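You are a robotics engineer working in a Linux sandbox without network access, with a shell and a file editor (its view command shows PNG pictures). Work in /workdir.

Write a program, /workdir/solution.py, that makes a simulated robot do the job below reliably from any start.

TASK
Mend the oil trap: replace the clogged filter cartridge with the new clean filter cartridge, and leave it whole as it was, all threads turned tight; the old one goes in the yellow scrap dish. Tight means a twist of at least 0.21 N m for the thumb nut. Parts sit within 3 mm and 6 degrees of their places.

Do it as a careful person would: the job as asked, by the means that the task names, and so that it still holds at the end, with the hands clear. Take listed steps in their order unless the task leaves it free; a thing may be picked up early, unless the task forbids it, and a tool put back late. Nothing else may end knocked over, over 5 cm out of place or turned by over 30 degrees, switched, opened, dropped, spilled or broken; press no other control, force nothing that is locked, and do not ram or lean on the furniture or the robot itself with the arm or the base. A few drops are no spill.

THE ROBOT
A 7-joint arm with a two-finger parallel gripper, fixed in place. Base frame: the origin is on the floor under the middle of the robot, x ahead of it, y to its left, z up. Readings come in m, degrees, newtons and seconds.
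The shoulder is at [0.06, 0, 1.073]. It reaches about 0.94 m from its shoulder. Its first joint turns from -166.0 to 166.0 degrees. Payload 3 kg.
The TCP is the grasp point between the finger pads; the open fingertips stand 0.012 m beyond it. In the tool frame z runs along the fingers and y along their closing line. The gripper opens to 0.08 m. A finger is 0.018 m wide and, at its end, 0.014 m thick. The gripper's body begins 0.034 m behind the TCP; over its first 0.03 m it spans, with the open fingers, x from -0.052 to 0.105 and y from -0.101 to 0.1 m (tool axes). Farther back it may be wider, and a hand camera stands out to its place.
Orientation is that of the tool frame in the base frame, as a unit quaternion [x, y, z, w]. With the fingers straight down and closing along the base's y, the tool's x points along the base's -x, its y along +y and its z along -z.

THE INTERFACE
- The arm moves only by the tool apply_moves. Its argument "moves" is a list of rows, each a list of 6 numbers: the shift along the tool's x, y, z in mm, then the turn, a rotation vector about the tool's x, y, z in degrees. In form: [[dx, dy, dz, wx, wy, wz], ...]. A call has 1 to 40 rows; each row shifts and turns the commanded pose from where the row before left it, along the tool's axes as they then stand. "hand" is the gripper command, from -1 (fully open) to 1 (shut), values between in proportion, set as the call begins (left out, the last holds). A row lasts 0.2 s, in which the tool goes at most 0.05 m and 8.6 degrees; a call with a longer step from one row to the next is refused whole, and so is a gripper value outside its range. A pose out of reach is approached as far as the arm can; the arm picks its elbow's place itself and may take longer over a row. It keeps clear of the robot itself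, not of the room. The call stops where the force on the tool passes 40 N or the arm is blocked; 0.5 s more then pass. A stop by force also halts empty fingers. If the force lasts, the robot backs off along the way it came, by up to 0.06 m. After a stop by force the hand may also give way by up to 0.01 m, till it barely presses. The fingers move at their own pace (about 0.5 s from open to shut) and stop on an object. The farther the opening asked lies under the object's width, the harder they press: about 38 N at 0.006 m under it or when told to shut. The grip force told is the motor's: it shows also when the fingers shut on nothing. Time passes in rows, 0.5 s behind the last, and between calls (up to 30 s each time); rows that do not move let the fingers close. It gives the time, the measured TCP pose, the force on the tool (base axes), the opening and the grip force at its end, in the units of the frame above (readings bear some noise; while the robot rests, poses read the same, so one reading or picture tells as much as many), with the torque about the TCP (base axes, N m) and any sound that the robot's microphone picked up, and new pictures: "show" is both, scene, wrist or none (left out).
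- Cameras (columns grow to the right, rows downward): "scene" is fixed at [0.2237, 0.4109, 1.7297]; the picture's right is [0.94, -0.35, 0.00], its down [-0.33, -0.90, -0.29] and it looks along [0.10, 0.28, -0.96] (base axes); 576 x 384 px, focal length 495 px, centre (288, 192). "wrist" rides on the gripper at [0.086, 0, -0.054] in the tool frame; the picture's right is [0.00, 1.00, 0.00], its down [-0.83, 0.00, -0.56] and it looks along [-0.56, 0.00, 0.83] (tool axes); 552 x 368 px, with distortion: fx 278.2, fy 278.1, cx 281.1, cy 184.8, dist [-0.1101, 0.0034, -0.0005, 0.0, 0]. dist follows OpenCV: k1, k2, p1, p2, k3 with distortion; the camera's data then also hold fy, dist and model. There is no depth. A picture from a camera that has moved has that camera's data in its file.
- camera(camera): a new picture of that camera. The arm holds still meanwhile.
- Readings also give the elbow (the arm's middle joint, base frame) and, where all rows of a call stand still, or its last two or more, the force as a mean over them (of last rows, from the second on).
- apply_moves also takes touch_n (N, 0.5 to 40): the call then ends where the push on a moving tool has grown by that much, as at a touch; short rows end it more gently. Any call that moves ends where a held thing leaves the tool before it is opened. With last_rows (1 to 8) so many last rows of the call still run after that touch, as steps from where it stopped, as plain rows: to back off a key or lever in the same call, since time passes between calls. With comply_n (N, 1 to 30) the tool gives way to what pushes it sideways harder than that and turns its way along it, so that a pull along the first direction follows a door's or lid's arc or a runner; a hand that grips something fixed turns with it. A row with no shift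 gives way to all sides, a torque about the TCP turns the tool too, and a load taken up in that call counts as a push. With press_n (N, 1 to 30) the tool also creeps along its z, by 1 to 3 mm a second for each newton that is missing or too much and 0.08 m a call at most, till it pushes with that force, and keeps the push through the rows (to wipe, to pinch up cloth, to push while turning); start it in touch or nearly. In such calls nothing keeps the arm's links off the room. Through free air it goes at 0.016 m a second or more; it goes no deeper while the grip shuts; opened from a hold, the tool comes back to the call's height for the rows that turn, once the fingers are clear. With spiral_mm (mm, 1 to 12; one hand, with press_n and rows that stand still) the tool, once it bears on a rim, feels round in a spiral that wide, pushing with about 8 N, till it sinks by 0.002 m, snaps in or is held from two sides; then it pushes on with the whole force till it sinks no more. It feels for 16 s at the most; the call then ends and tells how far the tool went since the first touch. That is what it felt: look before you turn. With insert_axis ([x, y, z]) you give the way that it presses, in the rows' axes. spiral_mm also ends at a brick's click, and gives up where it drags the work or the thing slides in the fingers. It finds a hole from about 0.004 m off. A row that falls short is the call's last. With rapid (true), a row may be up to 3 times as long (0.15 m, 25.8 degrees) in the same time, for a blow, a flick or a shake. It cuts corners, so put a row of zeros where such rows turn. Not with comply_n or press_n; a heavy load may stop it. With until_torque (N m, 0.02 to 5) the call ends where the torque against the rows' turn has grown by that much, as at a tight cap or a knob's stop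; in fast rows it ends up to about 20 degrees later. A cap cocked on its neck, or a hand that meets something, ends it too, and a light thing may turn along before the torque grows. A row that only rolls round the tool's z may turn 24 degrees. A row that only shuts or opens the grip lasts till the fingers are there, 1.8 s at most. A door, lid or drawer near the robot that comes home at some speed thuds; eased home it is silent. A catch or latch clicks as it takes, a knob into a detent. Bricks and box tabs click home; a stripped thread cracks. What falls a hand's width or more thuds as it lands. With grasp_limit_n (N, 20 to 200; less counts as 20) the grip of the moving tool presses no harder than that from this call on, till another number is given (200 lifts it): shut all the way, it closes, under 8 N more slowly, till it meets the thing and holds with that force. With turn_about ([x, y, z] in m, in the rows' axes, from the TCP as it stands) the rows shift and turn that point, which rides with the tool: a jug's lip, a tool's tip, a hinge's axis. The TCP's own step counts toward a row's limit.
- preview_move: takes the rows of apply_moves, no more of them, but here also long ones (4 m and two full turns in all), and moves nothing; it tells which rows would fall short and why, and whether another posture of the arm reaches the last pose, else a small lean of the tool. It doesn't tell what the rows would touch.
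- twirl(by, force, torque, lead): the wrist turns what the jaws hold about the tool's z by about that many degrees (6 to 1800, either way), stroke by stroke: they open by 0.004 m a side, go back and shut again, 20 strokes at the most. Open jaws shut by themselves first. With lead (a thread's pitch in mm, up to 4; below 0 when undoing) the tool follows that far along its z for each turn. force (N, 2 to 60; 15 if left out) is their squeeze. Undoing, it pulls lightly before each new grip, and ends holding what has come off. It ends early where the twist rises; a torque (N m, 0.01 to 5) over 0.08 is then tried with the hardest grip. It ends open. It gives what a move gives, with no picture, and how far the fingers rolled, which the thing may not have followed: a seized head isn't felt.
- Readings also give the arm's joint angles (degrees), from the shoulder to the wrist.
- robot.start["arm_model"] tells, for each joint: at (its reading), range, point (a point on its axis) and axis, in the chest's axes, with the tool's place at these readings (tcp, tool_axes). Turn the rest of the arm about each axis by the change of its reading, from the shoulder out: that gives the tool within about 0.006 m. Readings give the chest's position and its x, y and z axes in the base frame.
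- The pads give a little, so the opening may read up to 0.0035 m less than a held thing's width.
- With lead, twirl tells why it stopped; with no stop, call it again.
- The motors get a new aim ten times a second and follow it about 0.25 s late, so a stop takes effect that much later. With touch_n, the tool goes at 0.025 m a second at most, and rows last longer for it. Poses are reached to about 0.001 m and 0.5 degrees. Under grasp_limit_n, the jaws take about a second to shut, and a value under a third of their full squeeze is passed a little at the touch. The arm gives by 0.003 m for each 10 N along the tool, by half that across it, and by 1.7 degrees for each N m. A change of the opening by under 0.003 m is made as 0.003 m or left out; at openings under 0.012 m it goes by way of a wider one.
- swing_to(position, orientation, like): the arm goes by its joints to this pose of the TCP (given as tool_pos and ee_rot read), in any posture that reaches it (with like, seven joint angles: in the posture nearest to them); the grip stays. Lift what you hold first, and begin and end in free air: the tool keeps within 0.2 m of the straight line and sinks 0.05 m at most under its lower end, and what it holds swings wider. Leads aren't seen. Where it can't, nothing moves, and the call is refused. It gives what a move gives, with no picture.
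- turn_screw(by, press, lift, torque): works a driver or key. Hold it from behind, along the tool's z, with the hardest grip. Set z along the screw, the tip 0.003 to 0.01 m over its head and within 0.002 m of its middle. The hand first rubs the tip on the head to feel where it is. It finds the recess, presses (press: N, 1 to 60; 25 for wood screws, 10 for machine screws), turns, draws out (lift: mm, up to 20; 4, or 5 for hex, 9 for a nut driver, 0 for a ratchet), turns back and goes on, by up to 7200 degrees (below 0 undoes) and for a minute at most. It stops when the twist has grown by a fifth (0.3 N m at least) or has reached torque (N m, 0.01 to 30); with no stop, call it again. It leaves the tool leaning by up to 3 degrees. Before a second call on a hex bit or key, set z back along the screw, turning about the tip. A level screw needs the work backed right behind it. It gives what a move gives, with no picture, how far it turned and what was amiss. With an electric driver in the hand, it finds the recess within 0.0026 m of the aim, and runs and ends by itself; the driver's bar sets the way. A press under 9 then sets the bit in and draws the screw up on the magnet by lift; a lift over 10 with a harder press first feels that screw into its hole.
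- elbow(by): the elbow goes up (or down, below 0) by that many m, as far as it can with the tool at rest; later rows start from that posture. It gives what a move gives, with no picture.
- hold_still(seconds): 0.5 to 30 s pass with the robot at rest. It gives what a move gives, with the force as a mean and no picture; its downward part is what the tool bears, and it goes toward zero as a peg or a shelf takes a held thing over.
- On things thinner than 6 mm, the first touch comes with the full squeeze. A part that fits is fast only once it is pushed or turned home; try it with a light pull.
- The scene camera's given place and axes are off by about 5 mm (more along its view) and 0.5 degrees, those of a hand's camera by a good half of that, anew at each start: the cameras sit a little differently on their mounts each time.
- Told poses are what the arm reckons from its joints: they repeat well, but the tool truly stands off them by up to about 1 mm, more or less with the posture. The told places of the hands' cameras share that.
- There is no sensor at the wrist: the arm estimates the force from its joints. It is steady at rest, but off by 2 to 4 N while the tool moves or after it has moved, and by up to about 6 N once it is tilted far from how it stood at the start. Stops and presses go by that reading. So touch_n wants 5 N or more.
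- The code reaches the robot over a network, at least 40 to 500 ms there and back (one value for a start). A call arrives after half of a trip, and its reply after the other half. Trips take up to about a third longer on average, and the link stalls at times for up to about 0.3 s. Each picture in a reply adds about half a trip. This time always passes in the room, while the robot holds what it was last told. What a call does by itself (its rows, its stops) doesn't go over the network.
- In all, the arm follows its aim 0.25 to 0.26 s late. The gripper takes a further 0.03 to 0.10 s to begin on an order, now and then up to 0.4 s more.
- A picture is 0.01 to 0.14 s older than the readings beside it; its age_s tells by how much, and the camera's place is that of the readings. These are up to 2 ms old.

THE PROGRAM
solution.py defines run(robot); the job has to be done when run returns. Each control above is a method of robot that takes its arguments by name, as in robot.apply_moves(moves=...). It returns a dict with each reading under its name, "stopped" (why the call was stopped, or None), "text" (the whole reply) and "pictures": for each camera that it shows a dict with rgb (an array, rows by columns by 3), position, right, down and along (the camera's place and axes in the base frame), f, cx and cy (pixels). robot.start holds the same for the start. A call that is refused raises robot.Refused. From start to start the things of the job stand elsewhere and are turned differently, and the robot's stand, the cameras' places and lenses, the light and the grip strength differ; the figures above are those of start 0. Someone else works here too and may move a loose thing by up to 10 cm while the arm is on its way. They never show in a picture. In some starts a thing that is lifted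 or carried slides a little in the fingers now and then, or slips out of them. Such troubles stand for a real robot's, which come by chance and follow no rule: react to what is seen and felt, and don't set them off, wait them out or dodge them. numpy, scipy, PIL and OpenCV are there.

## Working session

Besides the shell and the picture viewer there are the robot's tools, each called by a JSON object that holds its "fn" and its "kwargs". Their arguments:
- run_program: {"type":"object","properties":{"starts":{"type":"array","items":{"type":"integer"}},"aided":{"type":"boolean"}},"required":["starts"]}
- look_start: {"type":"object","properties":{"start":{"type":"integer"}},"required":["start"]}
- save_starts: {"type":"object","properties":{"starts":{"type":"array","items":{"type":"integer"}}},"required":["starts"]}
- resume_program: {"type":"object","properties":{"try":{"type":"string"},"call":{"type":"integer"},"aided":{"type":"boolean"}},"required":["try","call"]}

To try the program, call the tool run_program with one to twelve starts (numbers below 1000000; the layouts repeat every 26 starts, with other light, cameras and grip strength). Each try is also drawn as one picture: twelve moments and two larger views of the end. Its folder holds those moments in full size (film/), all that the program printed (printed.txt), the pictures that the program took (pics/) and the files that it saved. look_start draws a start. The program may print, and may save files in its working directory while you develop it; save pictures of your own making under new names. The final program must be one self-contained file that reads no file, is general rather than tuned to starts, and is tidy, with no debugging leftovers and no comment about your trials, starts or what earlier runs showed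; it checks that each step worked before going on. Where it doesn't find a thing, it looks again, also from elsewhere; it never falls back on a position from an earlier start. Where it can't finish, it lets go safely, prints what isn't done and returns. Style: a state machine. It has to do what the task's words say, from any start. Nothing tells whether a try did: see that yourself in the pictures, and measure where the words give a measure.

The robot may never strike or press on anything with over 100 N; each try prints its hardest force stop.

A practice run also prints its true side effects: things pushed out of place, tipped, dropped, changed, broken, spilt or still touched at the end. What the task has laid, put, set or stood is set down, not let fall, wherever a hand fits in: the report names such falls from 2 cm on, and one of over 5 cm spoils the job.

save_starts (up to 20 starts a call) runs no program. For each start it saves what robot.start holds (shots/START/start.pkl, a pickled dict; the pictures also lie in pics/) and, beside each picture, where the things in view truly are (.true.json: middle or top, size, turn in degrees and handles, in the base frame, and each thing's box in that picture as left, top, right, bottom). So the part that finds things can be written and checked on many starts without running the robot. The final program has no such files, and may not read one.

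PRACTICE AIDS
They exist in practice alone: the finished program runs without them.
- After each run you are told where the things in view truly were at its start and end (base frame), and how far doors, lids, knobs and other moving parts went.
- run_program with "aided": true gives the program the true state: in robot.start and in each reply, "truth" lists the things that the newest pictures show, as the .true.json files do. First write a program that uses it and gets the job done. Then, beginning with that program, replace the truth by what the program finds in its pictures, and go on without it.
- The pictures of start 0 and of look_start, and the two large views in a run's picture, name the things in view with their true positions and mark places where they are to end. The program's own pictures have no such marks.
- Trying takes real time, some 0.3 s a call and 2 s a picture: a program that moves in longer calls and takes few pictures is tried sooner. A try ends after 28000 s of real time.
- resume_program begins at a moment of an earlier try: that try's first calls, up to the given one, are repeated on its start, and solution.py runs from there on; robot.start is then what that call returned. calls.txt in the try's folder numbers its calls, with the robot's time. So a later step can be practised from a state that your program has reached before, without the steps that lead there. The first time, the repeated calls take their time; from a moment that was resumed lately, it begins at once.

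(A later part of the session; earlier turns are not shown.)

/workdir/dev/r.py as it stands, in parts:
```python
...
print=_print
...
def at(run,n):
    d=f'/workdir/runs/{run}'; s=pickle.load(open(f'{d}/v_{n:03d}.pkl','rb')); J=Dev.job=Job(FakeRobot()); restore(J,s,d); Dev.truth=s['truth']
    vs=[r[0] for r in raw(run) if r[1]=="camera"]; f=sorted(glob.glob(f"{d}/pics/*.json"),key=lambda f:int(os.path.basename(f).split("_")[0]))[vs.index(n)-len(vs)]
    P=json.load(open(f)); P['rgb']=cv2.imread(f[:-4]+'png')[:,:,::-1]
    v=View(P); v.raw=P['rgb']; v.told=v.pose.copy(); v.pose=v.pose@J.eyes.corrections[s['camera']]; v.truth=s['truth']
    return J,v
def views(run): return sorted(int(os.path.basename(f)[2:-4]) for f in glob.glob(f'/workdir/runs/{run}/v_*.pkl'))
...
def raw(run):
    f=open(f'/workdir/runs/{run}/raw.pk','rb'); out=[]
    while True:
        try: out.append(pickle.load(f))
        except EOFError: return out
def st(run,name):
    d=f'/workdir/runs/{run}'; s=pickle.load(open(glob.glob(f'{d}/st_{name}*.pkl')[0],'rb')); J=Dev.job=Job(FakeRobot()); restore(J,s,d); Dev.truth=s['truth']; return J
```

View /tmp/a.png

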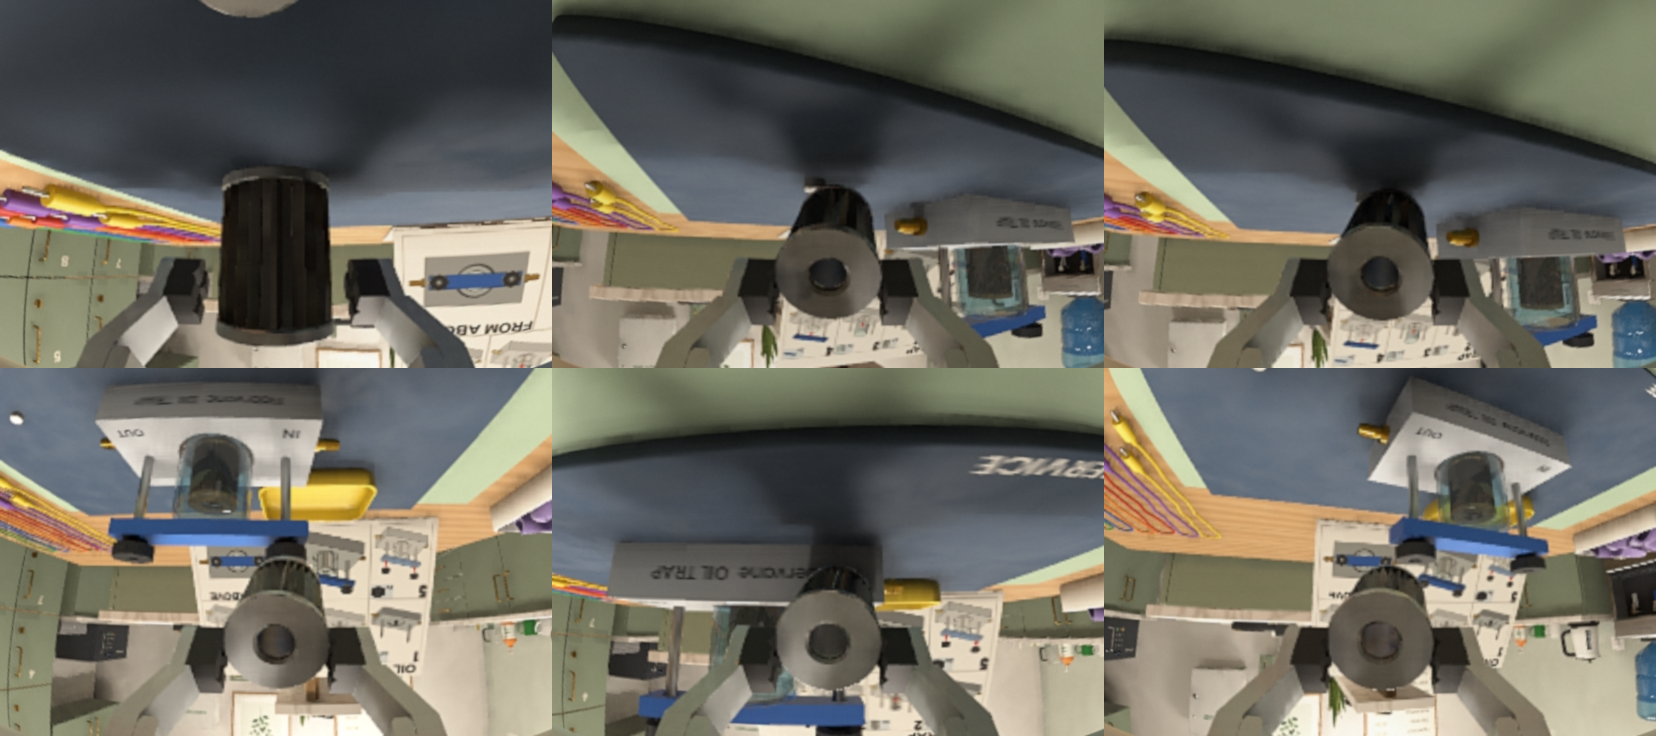

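```bash
cd /workdir && grep -n "PEG" src/*.py | head; cat dev/r.py | head -80; cat > /tmp/t1.py <<'E'
import sys
sys.path.insert(0,"/workdir/dev")
from r import *
import numpy as np
job=st('102_start594',29) if False else None
E
sed -n 1,30p runs/102_start594/log.txt | cut -c1-200
```

```text
src/b_parts.py:147:PEG = Shape([Solid(0, 0.006, radius=0.012)])  # on the board; twice its real width, for the doubt about its place
src/f_bench.py:127:        self.peg = Thing("board's peg", PEG, 0.024)
src/f_bench.py:152:        return [(PEG, self.peg.pose), (LEAFLET, self.board.pose @ frame((0, foot, 0)))]
"offline replay: J,v = at('020_start3', 18)"
import sys,os,subprocess; sys.path.insert(0,'/workdir/dev')
import pickle,glob,json,time,numpy as np,cv2
src=''.join(open(f).read() for f in sorted(glob.glob('/workdir/src/*.py')))+open('/workdir/dev/hooks.py').read()
exec(compile(src,'prog','exec'),globals())
print=_print
np.set_printoptions(precision=2,suppress=True,linewidth=200)
class FakeRobot:
    start=dict(tool_pos=[0,0,1],ee_rot=[0,1,0,0],width=0.08); start['joint angles']=[0]*7
    class Refused(Exception): pass
def at(run,n):
    d=f'/workdir/runs/{run}'; s=pickle.load(open(f'{d}/v_{n:03d}.pkl','rb')); J=Dev.job=Job(FakeRobot()); restore(J,s,d); Dev.truth=s['truth']
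    vs=[r[0] for r in raw(run) if r[1]=="camera"]; f=sorted(glob.glob(f"{d}/pics/*.json"),key=lambda f:int(os.path.basename(f).split("_")[0]))[vs.index(n)-len(vs)]
    P=json.load(open(f)); P['rgb']=cv2.imread(f[:-4]+'png')[:,:,::-1]
    v=View(P); v.raw=P['rgb']; v.told=v.pose.copy(); v.pose=v.pose@J.eyes.corrections[s['camera']]; v.truth=s['truth']
    return J,v
def views(run): return sorted(int(os.path.basename(f)[2:-4]) for f in glob.glob(f'/workdir/runs/{run}/v_*.pkl'))
def true_pose(thing):
    ts=[t for t in Dev.truth if t['name']==TRUE[thing.name]]
    if not ts: return None
    t=min(ts,key=lambda t:length(thing.middle-t.get('centre',t.get('top'))))
    return upright(*(np.array(t['centre'])-thing.shape.middle),t['yaw'])
def draw(sightings,x,scale=3,im=None):
    v=sightings[0].view
    if im is None: im=cv2.resize(v.raw[:,:,::-1].copy(),None,fx=scale,fy=scale,interpolation=cv2.INTER_CUBIC)
    for s in sightings:
        m=s.misfit(x); px=s.view.pixels(carry(s.placed(x),s.points))
        for p,e,t in zip(px,m,s.trust):
            cv2.circle(im,tuple(int(round(c*16)) for c in (p+0.5)*scale-0.5),16,(0,255,0) if abs(e)<0.7 and t>0.4 else (0,255,255) if abs(e)<1.5 and t>0.2 else (0,0,255),-1,cv2.LINE_AA,4)
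    return im
def overlay(v,shape,pose,bl=(),scale=3,im=None):
    I=inverse(v.pose); s=Sighting(v,shape,lambda x:I@pose,[(a,I@b) for a,b in bl]); s.measure(0,2)
    return draw([s],0,scale,im=im)
def cut(im,v,p,r=70,scale=3):
    c=np.clip(v.project(np.array(p)),r,[v.rgb.shape[1]-r,v.rgb.shape[0]-r]).astype(int)
    return im[(c[1]-r)*scale:(c[1]+r)*scale,(c[0]-r)*scale:(c[0]+r)*scale]
def sheet(ims,cols,out='/tmp/a.png'):
    H=max(i.shape[0] for i in ims);W=max(i.shape[1] for i in ims)
    ims=[np.pad(i,((0,H-i.shape[0]),(0,W-i.shape[1]),(0,0))) for i in ims]
    while len(ims)%cols: ims.append(ims[0]*0)
    cv2.imwrite(out,np.vstack([np.hstack(ims[i:i+cols]) for i in range(0,len(ims),cols)]))
@cache
def raw(run):
    f=open(f'/workdir/runs/{run}/raw.pk','rb'); out=[]
    while True:
        try: out.append(pickle.load(f))
        except EOFError: return out
def st(run,name):
    d=f'/workdir/runs/{run}'; s=pickle.load(open(glob.glob(f'{d}/st_{name}*.pkl')[0],'rb')); J=Dev.job=Job(FakeRobot()); restore(J,s,d); Dev.truth=s['truth']; return J
[0 0] ===== SURVEY
[1 1]   . hold_ 0  {'seconds': 0.5} -> [ -87.4  418.9 1062.5] F [0.1, 0.1, 0.0] w 0.08 []
[2 1] spot oil trap 0.85 [1.0, 1.0, 0.19, 0.85] err [-3.1 -0.6 -0.5] tilt 0.0/0 dyaw -0.1 (4.3s)
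[2 1] spot scrap dish 1.09 [1.09] err [-3.  -0.6  0. ] tilt 0.0/None dyaw -0.1 (1.8s)
[2 1] spot clean cartridge 1.18 [1.18] err [-3.1  0.3 -0. ] tilt 0.0/0 (2.8s)
[2 1] ===== CALIBRATE
[3 15]   . apply 1 [0. 0. 0. 0. 0. 0.] {'hand': -1, 'grasp_limit_n': 200} -> [ -87.4  418.9 1062.5] F [0.0, 0.1, 0.0] w 0.08 []
[4 16]   . apply 2 [0. 0. 0. 0. 0. 0.] {'touch_n': 22} -> [ -87.4  418.9 1062.5] F [0.1, 0.1, 0.0] w 0.08 []
[5 19]   . swing 0  {'position': [0.31, 0.45, 1.07], 'orientation': [-0.51, 0.86, 0.0, -0.0], 'like': [60.98, -8.0, 0.0, 128.0, 0.0, 60.0, -0.0]} -> [ 312.2  454.5 1072.3] F [0.1, 0.9, -1.0] w 0.08 []
[6 22]   . apply 8 [-184.    89.4  172.3    0.3   -0.2   60. ] {} -> [417.1 641.3 902.2] F [1.3, 0.3, -0.7] w 0.08 []
[7 24]   . apply 1 [ 0.2  0.1  2.2 -0.1  0.5  0.4] {} -> [417.  641.3 898.8] F [0.5, 0.5, -1.2] w 0.08 []
[8 24] spot oil trap 0.98 [0.98, 0.98] err [-3.4 -2.  -0.8] tilt 0.0/0 dyaw -0.6 (1.1s)
[9 29]   . apply 16 [   1.1   -0.3   -0.6    0.1    0.1 -120.1] {} -> [417.  640.2 898.2] F [-0.7, 0.6, -0.1] w 0.08 []
[10 30]   . apply 1 [-0.1  0.4 -1.8  0.3 -0.  -0.2] {} -> [416.9 640.2 901. ] F [-0.7, 0.0, -0.7] w 0.08 []
[11 30] spot oil trap 0.96 [0.45, 0.96] err [ 3.8 -1.1 -1. ] tilt 0.0/0 dyaw -0.3 (1.2s)
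[12 35]   . apply 15 [   5.8   -1.2    0.5   -0.1    0.1 -114.5] {} -> [423.4 640.6 900.4] F [-0.8, 0.3, -0.7] w 0.08 []
[13 35] spot oil trap 0.91 [0.17, 0.91] err [-0.1  4.1 -0.7] tilt 0.0/0 dyaw -0.7 (1.2s)
[13 35] calibrate True [2.02, 1.46, 1.3, -0.46, 0.07, 0.15] err [-0.   0.3 -0.5] tilt 0.0/0 dyaw -0.6 (0.6s)
[13 35] ===== READY_CARTRIDGE
[14 42]   . apply 24 [ 79.2 -34.3  10.1   0.1   0.1 184.4] {} -> [560.2 617.4 891.6] F [0.7, 0.1, -0.4] w 0.08 []
[15 43]   . apply 1 [-0.3 -0.   1.6  0.1  0.3 -0.2] {} -> [560.6 617.3 889.3] F [0.1, 0.4, -0.6] w 0.08 []
[16 43] spot clean cartridge 1.30 [1.3] err [ 1.3 -0.1  0. ] tilt 0.0/0 (0.0s)
[17 45]   . apply 1 [0. 0. 0. 0. 0. 0.] {'hand': -0.3, 'grasp_limit_n': 200} -> [560.7 617.2 889.3] F [0.2, 0.4, -0.6] w 0.052 []
[18 48]   . apply 9 [-76.4 -17.2  16.1  -8.2 -40.1 -22.9] {} -> [613.  680.  896.6] F [-0.5, 0.2, -0.2] w 0.052 []
[19 48] spot clean cartridge 1.54 [1.54] err [0.7 0.9 0. ] tilt 0.0/0 (0.0s)
[20 49]   . apply 1 [-0.6  0.7  0.5  0.  -0.1  0.1] {} -> [612.3 680.4 896.6] F [-0.2, 0.2, -0.3] w 0.052 []
[21 55]   . apply 27 [81.8 -0.1 98.1 -0.  -0.1  0.1] {'touch_n': 11} -> [612.9 682.1 768.8] F [-1.8, 1.2, -1.4] w 0.052 []
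[23 57]   . apply 1 [0. 0. 0. 0. 0. 0.] {'hand': 1.0, 'grasp_limit_n': 25} -> [613.  682.1 768.9] F [-1.7, 1.2, -1.4] w 0.038 []
[23 57] clasp clean cartridge w 0.038 err [ 0.6  0.3 -0. ] tilt 0.0/0 tool-err [-0.4 -0.5  0.3] local [27.6  0.  30.2] (0.0s)
[24 61]   . apply 5 [ -9.6  -0.  -11.5   0.    0.   -0. ] {'touch_n': 11} -> [612.9 682.2 783.9] F [-1.1, 2.2, 0.3] w 0.038 []
```

```bash
cd /workdir && cat src/e_arm.py; cat src/b_parts.py | sed -n 1,400p
```

```text
# ------------------------------------------------------------------- the arm

SHOULDER = np.array([0.06, 0.0, 1.073])
UPPER_ARM, FOREARM, FOREARM_CRANK = 0.327, 0.393, 12.0
WRIST_BACK, WRIST_ASIDE = 0.207, 0.088  # where the wrist is, behind the fingers and beside their axis
DOWN = np.diag([-1.0, 1.0, -1.0])
STILL = [0.0] * 6
ROW_UNITS = np.array([1000, 1000, 1000, 1, 1, 1])
FULL_OPENING = 0.08
ROLL_RANGE = (-90, 180)  # headings that the last joint can hold, counted from the arm's own bearing
# Postures: the tool's place (outward and up from the shoulder), and the angles of shoulder, elbow and wrist.
PLAIN = (0.52, 0.0), (-8, 128, 60)
FOLDED = (0.096, 0.332), (-60, 110, 130)


class Trouble(Exception):
    """A step did not work out."""


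def tool_axes(heading, pitch=0.0):
    """The tool pointing down with its camera looking along a heading; pitch raises the camera."""
    return turn("z", heading) @ DOWN @ turn("y", pitch)


def azimuth(point):
    return bearing(point - SHOULDER)


def radius(points):
    return length((points - SHOULDER)[..., :2])


def inward(point):
    return -turn("z", azimuth(point))[:, 0]


def heading_of(tool):
    return bearing(tool[:3, 1]) - 90


def roll_of(tool):
    middle = np.mean(ROLL_RANGE)
    return middle + wrap(heading_of(tool) - azimuth(tool[:3, 3]) - middle)


def span_to(tool):
    """The way from the shoulder to the wrist, along the tool's axis and across it."""
    shoulder = carry(inverse(tool), SHOULDER)
    return np.array([-shoulder[2] - WRIST_BACK, length(shoulder[:2]) - WRIST_ASIDE])


def overreach(tool):
    """How far a pose of the tool lies beyond the stretched arm."""
    return length(span_to(tool)) - 0.712


def forearm_dip(tool):
    """Degrees between the forearm and the way from the shoulder to the wrist."""
    span = length(span_to(tool))
    return np.degrees(np.arccos(min(1, (FOREARM ** 2 + span ** 2 - UPPER_ARM ** 2) / (2 * FOREARM * span))))


def backbend(tool):
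    """Degrees by which the hand is bent outward from the forearm."""
    return forearm_dip(tool) - bearing(span_to(tool))


def wrist_for(tool):
    """Roughly the pose of the wrist joint while the elbow is up; its z is the joint's axis."""
    wrist = tool @ frame(-WRIST_BACK * UP)
    for _ in range(2):
        rise = bearing((radius(wrist[:3, 3]), wrist[2, 3] - SHOULDER[2]))
        forearm = turn("yz", (forearm_dip(tool) + FOREARM_CRANK - rise, azimuth(wrist[:3, 3])))[:, 0]
        wrist = tool @ upright(0, 0, -WRIST_BACK, bearing(forearm @ tool[:3, :3])) \
            @ frame((-WRIST_ASIDE, 0, 0), turn("x", 90))
    return wrist


def drawn_in(tool):
    """The pose itself, or the next one toward the robot that is in reach."""
    return frame(max(0, overreach(tool)) * 1.1 * inward(tool[:3, 3])) @ tool


def in_reach(tool):
    return overreach(tool) <= 0 and backbend(tool) < 12 and lean(tool) > 114 \
        and ROLL_RANGE[0] <= roll_of(tool) <= ROLL_RANGE[1]


def row_between(pose, other):
    return (step_between(pose, other) * ROW_UNITS).tolist()


def rows_between(start, goal, step):
    """Rows along a straight line, turning the way round that the last joint allows."""
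    begin, end = (azimuth(pose[:3, 3]) + roll_of(pose) for pose in (start, goal))
    end = begin + wrap(end - begin) if close_by(start, goal, np.inf, 20) else end
    tilt = turn("z", -begin) @ start[:3, :3]
    swing = Rotation.from_matrix(tilt.T @ turn("z", -end) @ goal[:3, :3]).as_rotvec(degrees=True)
    shift = (goal - start)[:3, 3]
    count = int(max(length(shift) / step, (abs(end - begin) + length(swing)) / 8)) + 1
    poses = [frame(start[:3, 3] + share * shift, turn("z", begin + share * (end - begin)) @ tilt)
             @ nudge(np.r_[0, 0, 0, share * swing]) for share in np.arange(1, count) / count]
    poses = [start, *(map(drawn_in, poses) if step > 0.01 else poses), goal]
    return [row_between(*pair) for pair in zip(poses, poses[1:])]


class Arm:
    """The moves of the arm and the gripper; aim is the commanded pose and pose the measured one."""

    def __init__(self, robot):
        self.robot = robot
        self.note(robot.start)
        self.aim = self.pose
        self.cramped = False  # whether its posture, or something at its links, has kept the arm from a pose

    def note(self, reading):
        self.reading = reading
        self.pose = frame(reading["tool_pos"], Rotation.from_quat(reading["ee_rot"]).as_matrix())
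        self.width = reading["width"]
        last_joint = reading["joint angles"][-1]
        self.roll = wrap(roll_of(self.pose) + last_joint) - last_joint

    def send(self, rows, **options):
        """Runs the rows; tells whether none of them was stopped."""
        for first in range(0, len(rows), 40):
            self.note(self.robot.apply_moves(moves=rows[first:first + 40], **options))
            self.cramped |= any(words in self.reading["text"] for words in ("out of reach", "blocked", "leant on"))
            if self.reading["stopped"] or "press_n" in options:
                self.aim = self.pose
                return not self.reading["stopped"]
        for row in rows:
            self.aim = self.aim @ nudge(row / ROW_UNITS)
        return True

    def rows_through(self, poses, step):
        """Rows from the aim through the poses, with a pause at each corner."""
        rows = []
        for start, goal in zip([self.aim, *poses], poses):
            rows += [STILL] * 2 * bool(rows) + rows_between(start, goal, step)
        return rows

    def trim(self):
        """The arm follows its aim with some play; in free air, half of the difference is taken for drift."""
        self.aim = blend(self.aim, self.pose, 0.5)

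    def go(self, *poses, step=0.035):
        """Goes through free air."""
        free = self.send(self.rows_through(poses, step))
        if free and not close_by(self.pose, poses[-1], 0.0015, 1):
            self.aim = self.pose
            free = self.send(self.rows_through(poses[-1:], 0.01))
        if not free or not close_by(self.pose, poses[-1], 0.004, 3):
            self.aim = self.pose
            raise Trouble(f"the arm did not get where it was sent ({self.reading['stopped'] or 'out of reach'})")
        self.cramped = False
        self.trim()

    def swing(self, way, posture):
        """Goes by the joints into a posture that points along a bearing; tells whether there was a way."""
        (out, up), (shoulder, elbow, wrist) = posture
        roll = np.clip(roll_of(self.pose), 0, 90)
        axes = Rotation.from_matrix(turn("z", way + roll - heading_of(self.pose)) @ self.pose[:3, :3])
        try:
            self.note(self.robot.swing_to(position=(SHOULDER + turn("z", way) @ (out, 0, up)).tolist(),
                                          orientation=axes.as_quat().tolist(),
                                          like=[way, shoulder, 0, elbow, 0, wrist, -roll]))
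        except self.robot.Refused:
            return False
        self.aim = self.pose
        return True

    def straighten(self, way):
        """Swings the arm from a high pose into its plain posture, pointing along a bearing. Where the camera's
        mast bars the way, the arm folds up over its shoulder to get past it."""
        self.cramped = False
        if not self.swing(way, PLAIN) \
                and any(self.swing(azimuth(self.pose[:3, 3]) + aside, FOLDED) for aside in (0, 25, -25)):
            self.swing(way, PLAIN)

    def feel(self, goal, force=7, slow=0.0):
        """Goes until something is touched, the last stretch slowly; tells whether it was."""
        for _ in range(3):
            shift = (self.aim - goal)[:3, 3]
            near = frame(shift * min(1.0, slow / max(length(shift), 1e-9))) @ goal
            if not self.send(rows_between(self.aim, near, 0.005) + rows_between(near, goal, 0.0015), touch_n=force):
                return True
            if close_by(self.pose, goal, 0.006):
                self.trim()
                return False
            self.aim = self.pose
        return True

    def fingers(self, opening, squeeze=200, then=()):
        """Sets the opening, waits for the fingers, and then runs the rows."""
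        return self.send([STILL, *then], hand=max(-1, 1 - 2 * opening / FULL_OPENING), grasp_limit_n=squeeze)

    def rolling(self, degrees, rise=0.0):
        """Rows that turn the tool about its own axis, anticlockwise from above, and raise it."""
        count = int(abs(degrees) / 24.001) + 1
        return [[0.0, 0.0, float(-rise * 1000 / count), 0.0, 0.0, float(-degrees / count)]] * count


# ----------------------------------------------------------------- the things
# Each thing's frame stands in the middle of its foot; lengths are in metres.

def ramp(value, low, high):
    return np.clip((value - low) / (high - low), 0, 1)


def tones(rgb):
    """Brightness, blueness and greenness of colours."""
    red, green, blue = np.moveaxis(np.log(rgb + 6.0), -1, 0)
    return rgb[..., 1], blue - red, green - (red + blue) / 2


def slate(light, blue, green):
    return ramp(blue, -0.12, -0.02) * ramp(blue, 0.75, 0.6) * ramp(light, 165, 145) * ramp(light, 40, 55) \
        * ramp(np.abs(green), 0.12, 0.08)


def cobalt(light, blue, green):
    return ramp(blue, 0.1, 0.55) * ramp(light, 35, 50)


def yellow(light, blue, green):
    return ramp(green, 0.13, 0.22) * ramp(blue, -0.3, -0.5)


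def pale(light, blue, green):
    return ramp(light, 85, 130) * ramp(blue, -0.5, -0.35) * ramp(np.abs(green), 0.12, 0.07)


def charcoal(light, blue, green):
    return ramp(light, 150, 120) * ramp(blue, 0.2, 0.05) * ramp(blue, -0.55, -0.4) * ramp(np.abs(green), 0.14, 0.08)


def ashen(light, blue, green):
    return ramp(light, 15, 30) * ramp(blue, 0.2, 0.08) * ramp(blue, -0.6, -0.45) * ramp(np.abs(green), 0.13, 0.08)


def smoky(light, blue, green):
    return ramp(blue, -0.45, -0.3) * ramp(blue, 0.6, 0.5) * ramp(light, 150, 130) * ramp(light, 30, 45) \
        * ramp(green, -0.08, 0.03)


def brown(light, blue, green):
    return ramp(blue, -0.1, -0.3) * ramp(green, 0.2, 0.13)


def mint(light, blue, green):
    return ramp(green, 0.06, 0.1) * ramp(blue, -0.55, -0.45)


def ring(radius, z, spacing=0.002, at=(0, 0)):
    return Solid(z, z, radius=radius, at=at).rim(z, spacing)


def patch(half_x, half_y, z, count=(4, 3)):
    return [(x, y, z) for x in np.linspace(-half_x, half_x, count[0]) for y in np.linspace(-half_y, half_y, count[1])]


BOARD_TOP = 0.728
BOARD_THICKNESS = 0.008
STUD_SPACING = 0.056
STUD_TOP = 0.117
BLOCK_TOP = 0.0344
RECESS_FLOOR = 0.027
BAR_SEAT = 0.093
NUT_SEAT = 0.105
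THREAD_LENGTH = 0.007
THREAD_PITCH = 0.00125
DISH_FLOOR = 0.004
FINGERTIP = 0.012


def board_shape():
    slab = Solid(-BOARD_THICKNESS, 0, (0.25, 0.155))
    return Shape([slab], [slab.rim(0, 0.01)], spots=patch(0.235, 0.14, 0, (9, 6)), paint=slate)


def leaflet_shape():
    """The leaflet leans back from its foot, behind the board; the board's y points away from the robot."""
    return Shape([Solid(0, top, (0.25, 0.01), at=(0, y)) for y, top in ((0.01, 0.04), (0.035, 0.11), (0.065, 0.26))])


def base_shape():
    block = Solid(0, BLOCK_TOP, (0.078, 0.046))
    barbs = Solid(0.01, 0.026, (0.101, 0.007))
    studs = [Solid(BLOCK_TOP, STUD_TOP, radius=0.004, at=(side * STUD_SPACING, 0)) for side in (-1, 1)]
    lines = [block.rim(BLOCK_TOP, 0.003), block.rim(0, 0.006), ring(0.0305, BLOCK_TOP, 0.004)]
    return Shape([block, barbs, *studs], lines, spots=patch(0.06, 0.037, BLOCK_TOP, (4, 2)), paint=pale, crisp=0.75)


def bar_shape():
    bar = Solid(0, 0.012, (0.071, 0.013))
    holes = [ring(0.0058, 0.012, 0.0015, (side * STUD_SPACING, 0)) for side in (-1, 1)]
    return Shape([bar], [bar.rim(0.012, 0.002), bar.rim(0, 0.003), *holes], spots=patch(0.035, 0.007, 0.012, (5, 2)),
                 paint=cobalt)


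def nut_shape():
    head, hub = Solid(0.005, 0.015, radius=0.0141), Solid(0, 0.005, radius=0.008)
    lines = [head.rim(0.015, 0.0015), head.rim(0.005, 0.002), ring(0.0045, 0.015, 0.001), ring(0.0045, 0, 0.001)]
    return Shape([head, hub], lines, [head], ring(0.009, 0.015, 0.008)[0], charcoal, crisp=0.58)


def cartridge_shape(paint):
    caps = [Solid(0, 0.0033, radius=0.0189), Solid(0.0467, 0.05, radius=0.0189)]
    pleats = Solid(0.0033, 0.0467, radius=0.0183)
    lines = [ring(0.0189, z) for z in (0, 0.0467, 0.05)] + [ring(0.0073, z) for z in (0, 0.05)]
    spots = np.vstack([ring(0.011, z, 0.02)[0] for z in (0.012, 0.03, 0.046)])
    return Shape([*caps, pleats], lines, [pleats], spots, paint, crisp=0.6)


def bowl_shape():
    wall, crown = Solid(0, 0.0615, radius=0.029), Solid(0.0615, 0.066, radius=0.0255)
    lines = [wall.rim(0, 0.002), wall.rim(wall.top, 0.002), crown.rim(crown.top, 0.002)]
    spots = np.vstack([ring(0.018, z, 0.02)[0] for z in (0.015, 0.035, 0.055)])
    return Shape([wall, crown], lines, [wall], spots, smoky, glass=True, crisp=0.36)


def dish_shape():
    tray = Solid(0, 0.024, (0.032, 0.047), 0.018)
    return Shape([tray], [tray.rim(0.024, 0.004)], spots=patch(0.025, 0.04, 0.016), paint=yellow)


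def finger_solids(opening):
    """Each finger steps outward from its pad toward the gripper's body."""
    steps = ((-0.005, FINGERTIP, 0, 0.0137), (-0.012, -0.005, 0.009, 0.0195), (-0.019, -0.012, 0.012, 0.024),
             (-0.034, -0.019, 0.004, 0.027))
    return [Solid(foot, top, (0.009, (far - near) / 2), at=(0, side * (opening + near + far) / 2))
            for side in (-1, 1) for foot, top, near, far in steps]


@cache
def hand_shape(opening):
    body = Solid(-0.11, -0.035, (0.018, 0.09), 0.01)
    plug = Solid(-0.11, -0.05, (0.012, 0.017), at=(-0.04, 0))
    camera = Solid(-0.11, -0.05, (0.038, 0.016), at=(0.067, 0))
    wrist = Solid(-0.25, -0.11, radius=0.06)
    return Shape([*finger_solids(opening), body, plug, camera, wrist])


BOARD, BASE, BAR, NUT, BOWL, DISH = board_shape(), base_shape(), bar_shape(), nut_shape(), bowl_shape(), dish_shape()
CLEAN, CLOGGED, LEAFLET = cartridge_shape(ashen), cartridge_shape(brown), leaflet_shape()
WRIST = Shape([Solid(-0.055, 0.125, radius=0.043)])  # the housing at the forearm's end
PEG = Shape([Solid(0, 0.006, radius=0.012)])  # on the board; twice its real width, for the doubt about its place
```

```bash
cd /workdir && cat > /tmp/t1.py <<'E'
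import sys
sys.path.insert(0,"/workdir/dev")
from r import *
J,v=at('102_start594',22)
b=J.bench
print('peg',b.peg.middle*1000,'clean',b.clean.middle*1000)
for r in raw('102_start594')[21:29]:
    print(r[0],r[1]); 
    d=r[-1] if isinstance(r[-1],dict) else None
    if d: print({k:d[k] for k in ('tool_pos','wrist_force','moment','width','grip_force') if k in d}); print(d.get('text','')[:600])
for run,n in (('101_start516',22),('101_start557',19)):
    print(views(run)[:10])
    J,v=at(run,[x for x in views(run) if x<=n][-1]); b=J.bench
    print(run,'peg',b.peg.middle*1000,'clean',b.clean.middle*1000)
E
python3 /tmp/t1.py; sed -n 26,36p runs/101_start516/log.txt | cut -c1-200; sed -n 22,32p runs/101_start557/log.txt | cut -c1-200
```

```text
peg [596.4  600.44 731.  ] clean [612.68 680.89 753.  ]
22 camera
{}
taken
23 apply_moves
{'tool_pos': [0.613, 0.6821, 0.7689], 'wrist_force': [-1.7, 1.2, -1.4], 'moment': [-0.06, -0.13, -0.3], 'width': 0.038, 'grip_force': 20.4}
time_s: 56.7
tool_pos: [0.613, 0.6821, 0.7689]
ee_rot: [-0.579, 0.741, 0.209, 0.269]
wrist_force: [-1.7, 1.2, -1.4]
mean force: [-1.75, 1.2, -1.36]
moment: [-0.06, -0.13, -0.3]
width: 0.038
grip_force: 20.4
joint angles: [38.5, 84.6, 26.4, 42.3, -1.8, 22.1, -41.1]
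elbow: [0.289, 0.229, 1.0291]
joints allow a turn about the tool's z of: [170.0, -180.0]
chest position: [0.0001, -0.0001, 1.0729]
chest axes: [[1.0, 0.0, 0.0], [0.0, 1.0, 0.0], [0.0, 0.0, 1.0]]
24 apply_moves
{'tool_pos': [0.6129, 0.6822, 0.7839], 'wrist_force': [-1.1, 2.2, 0.3], 'moment': [-0.21, -0.14, -0.39], 'width': 0.038, 'grip_force': 21.1}
time_s: 61.0
tool_pos: [0.6129, 0.6822, 0.7839]
ee_rot: [-0.58, 0.74, 0.209, 0.268]
wrist_force: [-1.1, 2.2, 0.3]
moment: [-0.21, -0.14, -0.39]
width: 0.038
grip_force: 21.1
joint angles: [37.6, 81.5, 26.2, 46.1, -1.8, 21.4, -40.3]
elbow: [0.294, 0.226, 1.0468]
joints allow a turn about the tool's z of: [180.0, -180.0]
chest position: [0.0001, -0.0001, 1.0729]
chest axes: [[1.0, 0.0, 0.0], [0.0, 1.0, 0.0], [0.0, 0.0, 1.0]]
25 apply_moves
{'tool_pos': [0.6038, 0.5521, 0.7839], 'wrist_force': [-0.3, 2.1, 0.0], 'moment': [-0.17, -0.06, -0.19], 'width': 0.0367, 'grip_force': 19.3}
time_s: 67.3
tool_pos: [0.6038, 0.5521, 0.7839]
ee_rot: [0.772, -0.534, -0.283, -0.196]
wrist_force: [-0.3, 2.1, 0.0]
moment: [-0.17, -0.06, -0.19]
width: 0.0367
grip_force: 19.3
joint angles: [8.1, 72.8, 46.2, 74.8, -5.8, 36.4, -82.0]
elbow: [0.3671, 0.1041, 1.112]
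joints allow a turn about the tool's z of: [230.0, -150.0]
chest position: [0.0001, -0.0001, 1.0729]
chest axes: [[1.0, 0.0, 0.0], [0.0, 1.0, 0.0], [0.0, 0.0, 1.0]]
26 camera
{}
taken
27 apply_moves
{'tool_pos': [0.6037, 0.5521, 0.7838], 'wrist_force': [-1.0, 1.7, -0.2], 'moment': [-0.11, -0.14, -0.23], 'width': 0.0367, 'grip_force': 18.9}
time_s: 69.2
tool_pos: [0.6037, 0.5521, 0.7838]
ee_rot: [0.773, -0.535, -0.279, -0.195]
wrist_force: [-1.0, 1.7, -0.2]
moment: [-0.11, -0.14, -0.23]
width: 0.0367
grip_force: 18.9
joint angles: [8.3, 72.6, 45.9, 75.0, -6.0, 36.1, -81.8]
elbow: [0.3672, 0.1049, 1.1129]
joints allow a turn about the tool's z of: [230.0, -150.0]
chest position: [0.0001, -0.0001, 1.0729]
chest axes: [[1.0, 0.0, 0.0], [0.0, 1.0, 0.0], [0.0, 0.0, 1.0]]
28 apply_moves
{'tool_pos': [0.6041, 0.5517, 0.7763], 'wrist_force': [-1.4, 1.6, 1.0], 'moment': [-0.16, -0.19, -0.19], 'width': 0.0367, 'grip_force': 18.7}
time_s: 71.2
tool_pos: [0.6041, 0.5517, 0.7763]
ee_rot: [0.775, -0.533, -0.28, -0.192]
wrist_force: [-1.4, 1.6, 1.0]
moment: [-0.16, -0.19, -0.19]
width: 0.0367
grip_force: 18.7
joint angles: [8.7, 73.5, 45.6, 73.9, -6.1, 36.7, -82.1]
elbow: [0.3671, 0.107, 1.1071]
joints allow a turn about the tool's z of: [230.0, -140.0]
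chest position: [0.0001, -0.0001, 1.0729]
chest axes: [[1.0, 0.0, 0.0], [0.0, 1.0, 0.0], [0.0, 0.0, 1.0]]
stopped in row 7: the force on the tool changed by as much as was asked; the commanded pose now lies on the row's line, as far along as the tool got
29 camera
{}
taken
[2, 7, 9, 11, 14, 17, 20, 24, 30, 32]
101_start516 peg [599.35 598.51 731.  ] clean [612.41 678.96 753.  ]
[2, 7, 9, 11, 13, 16, 19, 23, 28]
101_start557 peg [621.25 534.83 731.  ] clean [707.27 581.12 753.  ]
[19 48]   . apply 27 [82.5  0.  98.4  0.1  0.  -0. ] {'touch_n': 11} -> [612.3 679.4 767.7] F [0.8, -1.1, -1.2] w 0.0519 []
[21 49]   . apply 1 [0. 0. 0. 0. 0. 0.] {'hand': 1.0, 'grasp_limit_n': 25} -> [612.5 679.4 768. ] F [0.8, -0.9, -1.2] w 0.0379 []
[21 49] clasp clean cartridge w 0.0379 err [0.4 0.5 0. ] tilt 0.0/0 tool-err [-0.4 -0.3  0.4] local [25.7 -0.1 30.6] (0.0s)
[22 54]   . apply 5 [ -9.6   0.  -11.5   0.    0.    0. ] {'touch_n': 11} -> [612.  679.5 782.7] F [1.0, -0.3, -3.7] w 0.0379 []
[23 60]   . apply 28 [ 98.7  11.2 -83.3 -22.4   0.2 -26.8] {'touch_n': 11} -> [607.3 547.5 782.8] F [1.4, 0.0, -2.7] w 0.0379 []
[24 60] see_held clean cartridge None [1.25, 1.09, 1.09] err [ 0.1 -0.2  0.2] tilt 0.6/0 tool-err [ 0.1  0.  -0.3] local [25.3  0.  30.5] (0.1s)
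[25 61] !! TRUE clean cartridge in hand [ 9.7 -0.1 11.4 -0.2] [0.607, 0.548, 0.753] 0 -94.0
[25 61]   . apply 1 [ 0.  -0.2 -0.  -0.2 -0.5  0. ] {} -> [607.2 547.6 782.6] F [1.4, -0.5, -2.9] w 0.0379 []
[26 63]   . apply 14 [15.7 -0.2 18.5 -0.1 -0.   0. ] {'touch_n': 7} -> [607.3 547.5 782.6] F [1.1, -0.9, -2.1] w 0.0371 ["stopped in row 3: the force on the tool changed by as much as was asked; the c
[26 63] lower clean cartridge above 15.0 err [-0.  -0.1 15. ] tilt 0.1/0 tool-err [ -9.6   0.1 -11.5] local [25.3  0.  30.5] (0.0s)
[26 63] PRINT Trying to stand the clean cartridge within reach: the clean cartridge does not come to rest at its place.
[16 42] spot clean cartridge 1.22 [1.22] err [-0.7  0.1 -0. ] tilt 0.0/0 (0.0s)
[17 44]   . apply 1 [-0.2 -1.3  0.1  0.1  0.1  0.1] {} -> [707.3 581.9 883.8] F [-0.4, 0.3, -0.4] w 0.0519 []
[18 49]   . apply 24 [57.6 -0.3 99.   0.   0.1  0.1] {'touch_n': 11} -> [707.9 580.9 769.5] F [0.3, 0.4, 0.5] w 0.0519 []
[20 51]   . apply 1 [0. 0. 0. 0. 0. 0.] {'hand': 1.0, 'grasp_limit_n': 25} -> [707.8 581.  769.8] F [1.0, -0.1, 0.9] w 0.0381 []
[20 51] clasp clean cartridge w 0.0381 err [ 0.2  0.5 -0. ] tilt 0.0/0 tool-err [-0.5  0.2  0.3] local [20.4 -0.  36.5] (0.0s)
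[21 55]   . apply 5 [ -7.5   0.  -13.    0.    0.    0. ] {'touch_n': 11} -> [707.6 581.1 784. ] F [0.3, 1.0, -1.1] w 0.0381 []
[22 62] !! TRUE clean cartridge in hand [ 5.2 -0.6 14.8  0.9] [0.588, 0.488, 0.753] 1 -76.0
[22 62]   . apply 32 [ 93.   95.2 -54.  -35.1   0.  -60.5] {'touch_n': 11} -> [589.1 484.6 785.2] F [0.6, 1.9, 2.8] w 0.0363 []
[23 62] see_held clean cartridge None [1.09, 0.33, 0.94] err [ 0.7 -2.2  1.1] tilt 0.3/1 tool-err [ 1.4  0.4 -2.1] local [26.8 -0.3 49.2] (0.2s)
[24 64] !! TRUE clean cartridge in hand [-1.5 -0.4  2.2  0.7] [0.588, 0.488, 0.753] 1 -76.0
[24 64]   . apply 1 [ 0.6 -0.1 -0.3 -0.2  0.3  0.1] {} -> [589.1 484.5 785.2] F [0.7, 1.7, 2.8] w 0.0363 []
```

```bash
cd /workdir && ls runs/102_start595/st_*; grep -n "PRINT\|=====\|!! TRUE" runs/102_start595/log.txt | cut -c1-200; W=200 dev/lg 102_start595 372 400 all
```

```text
runs/102_start595/st_000_SURVEY.pkl
runs/102_start595/st_002_CALIBRATE.pkl
runs/102_start595/st_013_BRING_TRAP_NEAR.pkl
runs/102_start595/st_013_READY_CARTRIDGE.pkl
runs/102_start595/st_013_UNDO_NUTS.pkl
runs/102_start595/st_125_LIFT_BAR.pkl
runs/102_start595/st_139_LIFT_BOWL.pkl
runs/102_start595/st_153_SCRAP_CLOGGED.pkl
runs/102_start595/st_167_FIT_CLEAN.pkl
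runs/102_start595/st_185_FIT_BOWL.pkl
runs/102_start595/st_185_GATHER.pkl
runs/102_start595/st_201_FIT_BAR.pkl
runs/102_start595/st_218_FIT_NUTS.pkl
runs/102_start595/st_340_TIGHTEN.pkl
runs/102_start595/st_392_INSPECT.pkl
runs/102_start595/st_392_PUT_BOARD_BACK.pkl
runs/102_start595/st_392_PUT_TRAP_BACK.pkl
1:[0 0] ===== SURVEY
6:[2 1] ===== CALIBRATE
19:[13 34] ===== READY_CARTRIDGE
20:[13 34] ===== BRING_TRAP_NEAR
21:[13 34] ===== UNDO_NUTS
130:[125 246] ===== LIFT_BAR
148:[139 278] ===== LIFT_BOWL
166:[153 307] ===== SCRAP_CLOGGED
185:[167 334] ===== FIT_CLEAN
209:[185 364] ===== GATHER
210:[185 364] ===== FIT_BOWL
233:[201 390] ===== FIT_BAR
241:[209 408] !! TRUE clamp bar in hand [0.5 0.3 3.3 0.5] [0.379, 0.703, 0.871] 1 -4.0
257:[218 418] ===== FIT_NUTS
380:[340 619] ===== TIGHTEN
426:[390 761] !! TRUE oil trap at rest [ 21.2 -31.4   0.5  -0. ] [0.403, 0.671, 0.787] 0 10.0
427:[390 761] !! TRUE clean cartridge at rest [ 21.2 -31.4  -0.   -0. ] [0.403, 0.671, 0.78] 0 -74.0
428:[390 761] !! TRUE bowl at rest [ 22.2 -31.4  -0.   -0. ] [0.404, 0.671, 0.788] 0 41.0
429:[390 761] !! TRUE clamp bar at rest [ 21.2 -31.4  -0.   -0. ] [0.403, 0.671, 0.827] 0 10.0
430:[390 761] !! TRUE first thumb nut at rest [ 22.2 -43.4  -0.4  -0. ] [0.348, 0.662, 0.84] 0 -166.0
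431:[390 761] !! TRUE second thumb nut at rest [ 21.3 -18.4  -0.7  -0. ] [0.459, 0.681, 0.84] 0 -80.0
435:[392 764] ===== PUT_TRAP_BACK
436:[392 764] ===== PUT_BOARD_BACK
437:[392 764] ===== INSPECT
450:[399 771] PRINT The oil trap is mended, and the clogged cartridge is in the scrap dish.
451:[399 771] PRINT calls 399 sim 771s real 993s cpu 52s
[372 693] . apply 2 [ 0. 0. 0. 0. 0. -0.2] {'hand': 0.0, gl: 200} -> [326.2 704.9 847.3] F [-0.4, 0.4, -0.7] w 0.0405
[374 696] . apply 12 [ 0. 0. 0. 0. 0. -240.2] {'hand': 0.0, gl: 200} -> [326.3 704.7 847.1] F [0.3, -0.2, -0.7] w 0.0405
[376 698] . apply 1 [ 0. 0.2 -0.2 -0. 0.1 0. ] {} -> [326.2 704.7 847.4] F [0.7, 0.5, -1.0] w 0.0405
[376 698] gauge first nut height -0.01 err [0.2 0.4 0.4] yaw -179.0
[377 709] . twirl 0 {'by': 180, 'lead': 1.25, 'torque': 0.5, 'force': 25} -> [326. 704. 846.8] F [0.1, 0.0, 0.2] w 0.044 ['fingers rolled: 180.0', 'strokes: 2']
[378 711] . apply 8 [ 0. -0.1 -33.3 0. 0. 0. ] {'touch_n': 22} -> [325.6 704.2 880.6] F [-0.4, 0.2, -0.5] w 0.044
[379 712] . apply 2 [0. 0. 0. 0. 0. 0.] {'hand': 0.0, gl: 200} -> [325.6 704.2 880.5] F [-0.4, 0.1, -0.4] w 0.04
[380 713] . apply 1 [0. 0. 0. 0. 0. 0.] {'hand': -0.05, gl: 200} -> [325.6 704.2 880.6] F [-0.3, 0.2, -0.4] w 0.0429
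[381 716] . apply 9 [-93.9 -48.8 0.4 -0.1 0. 68.3] {} -> [437.9 697.5 880.6] F [-0.6, 1.4, -0.3] w 0.0429
[382 716] spot oil trap 1.16 [1.16] err [ 0.1 0.4 -0.5] dyaw -0.1
[383 717] . apply 1 [ 0.3 1.5 0. -0. -0.1 -0.1] {} -> [437.4 699. 880.7] F [-0.1, 0.4, 0.2] w 0.0429
[384 719] . apply 8 [-0.3 0.3 33. 0.1 -0.1 -0. ] {'touch_n': 11} -> [437.8 699.3 847.6] F [0.2, -0.6, -0.3] w 0.0429
[385 720] . apply 2 [ 0. 0. 0. 0. 0. -0.1] {'hand': 0.0, gl: 200} -> [437.7 699.3 847.6] F [0.0, 0.2, -0.2] w 0.04
[387 723] . apply 12 [ 0. 0. 0. 0. 0. -240.1] {'hand': 0.0, gl: 200} -> [437.7 699.2 847.2] F [-1.5, 0.6, -0.4] w 0.04
[389 724] . apply 1 [-0.1 -0.2 -0.2 -0.1 -0. -0. ] {} -> [437.8 699. 847.4] F [-1.5, 1.1, 0.0] w 0.04
[389 724] gauge second nut height 0.22 err [-0.3 0.4 -0.3] yaw -63.0
[390 761] !! TRUE oil trap at rest [ 21.2 -31.4 0.5 -0. ] [0.403, 0.671, 0.787] 0 10.0
[390 761] !! TRUE clean cartridge at rest [ 21.2 -31.4 -0. -0. ] [0.403, 0.671, 0.78] 0 -74.0
[390 761] !! TRUE bowl at rest [ 22.2 -31.4 -0. -0. ] [0.404, 0.671, 0.788] 0 41.0
[390 761] !! TRUE clamp bar at rest [ 21.2 -31.4 -0. -0. ] [0.403, 0.671, 0.827] 0 10.0
[390 761] !! TRUE first nut at rest [ 22.2 -43.4 -0.4 -0. ] [0.348, 0.662, 0.84] 0 -166.0
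[390 761] !! TRUE second nut at rest [ 21.3 -18.4 -0.7 -0. ] [0.459, 0.681, 0.84] 0 -80.0
[390 761] . twirl 0 {'by': 180, 'lead': 1.25, 'torque': 0.5, 'force': 25} -> [437. 698.9 848.2] F [-1.5, -0.1, 0.2] w 0.0 ['fingers rolled: 144.0', 'strokes: 4', 'stopped: the grip shut on nothing']
[391 763] . apply 8 [ -0.2 0.1 -32.1 0. -0. 0. ] {'touch_n': 22} -> [437.1 699.2 879.8] F [-0.9, 0.3, -0.7] w 0.0
[392 764] . apply 2 [0. 0. 0. 0. 0. 0.] {'hand': 0.0, gl: 200} -> [437.1 699.2 879.7] F [-0.9, 0.5, -0.6] w 0.04
[392 764] ===== PUT_TRAP_BACK
[392 764] ===== PUT_BOARD_BACK
[392 764] ===== INSPECT
[393 768] . apply 11 [ -83.5 241.2 -129. 0.5 0.1 86.8] {} -> [ 170.5 611.6 1009.8] F [-0.4, -0.9, 0.2] w 0.04
[394 768] spot scrap dish 1.02 [1.02] err [ 0.8 -1.1 0. ] tilt 0.0/None dyaw -0.5
[394 768] seek scrap dish err [ 0.8 -1.1 0. ] tilt 0.0/None dyaw -0.5
[395 769] . apply 1 [ 0.1 -1.2 -0.1 -0.1 -0.1 0.2] {} -> [ 171.4 611.9 1009.5] F [-0.6, 0.0, -1.5] w 0.04
[396 769] spot clogged cartridge 1.08 [1.08] err [0.6 0.6 0. ]
[396 769] seek clogged cartridge err [0.6 0.6 0. ]
[397 771] . apply 5 [ -56. -163.3 0. -0.1 0.1 14.4] {} -> [ 343.1 620.1 1009.9] F [-0.7, 0.2, 0.3] w 0.04
[398 771] spot oil trap 1.04 [0.02, 0.17, 1.04] err [ 0.3 -0.3 -0.5] dyaw -0.4
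[398 771] seek oil trap err [ 0.3 -0.3 -0.5] dyaw -0.4
[399 771] see_seated clamp bar True [0.77] err [ 0.3 -0.3 0. ] dyaw -0.4
[399 771] see_seated first nut True [1.07] err [ 0.1 -0.6 0.4] yaw -166.0
[399 771] see_seated second nut True [1.01] err [-0.5 -0.9 0.5] yaw -80.0
[399 771] PRINT The oil trap is mended, and the clogged cartridge is in the scrap dish.
[399 771] PRINT calls 399 sim 771s real 993s cpu 52s
```

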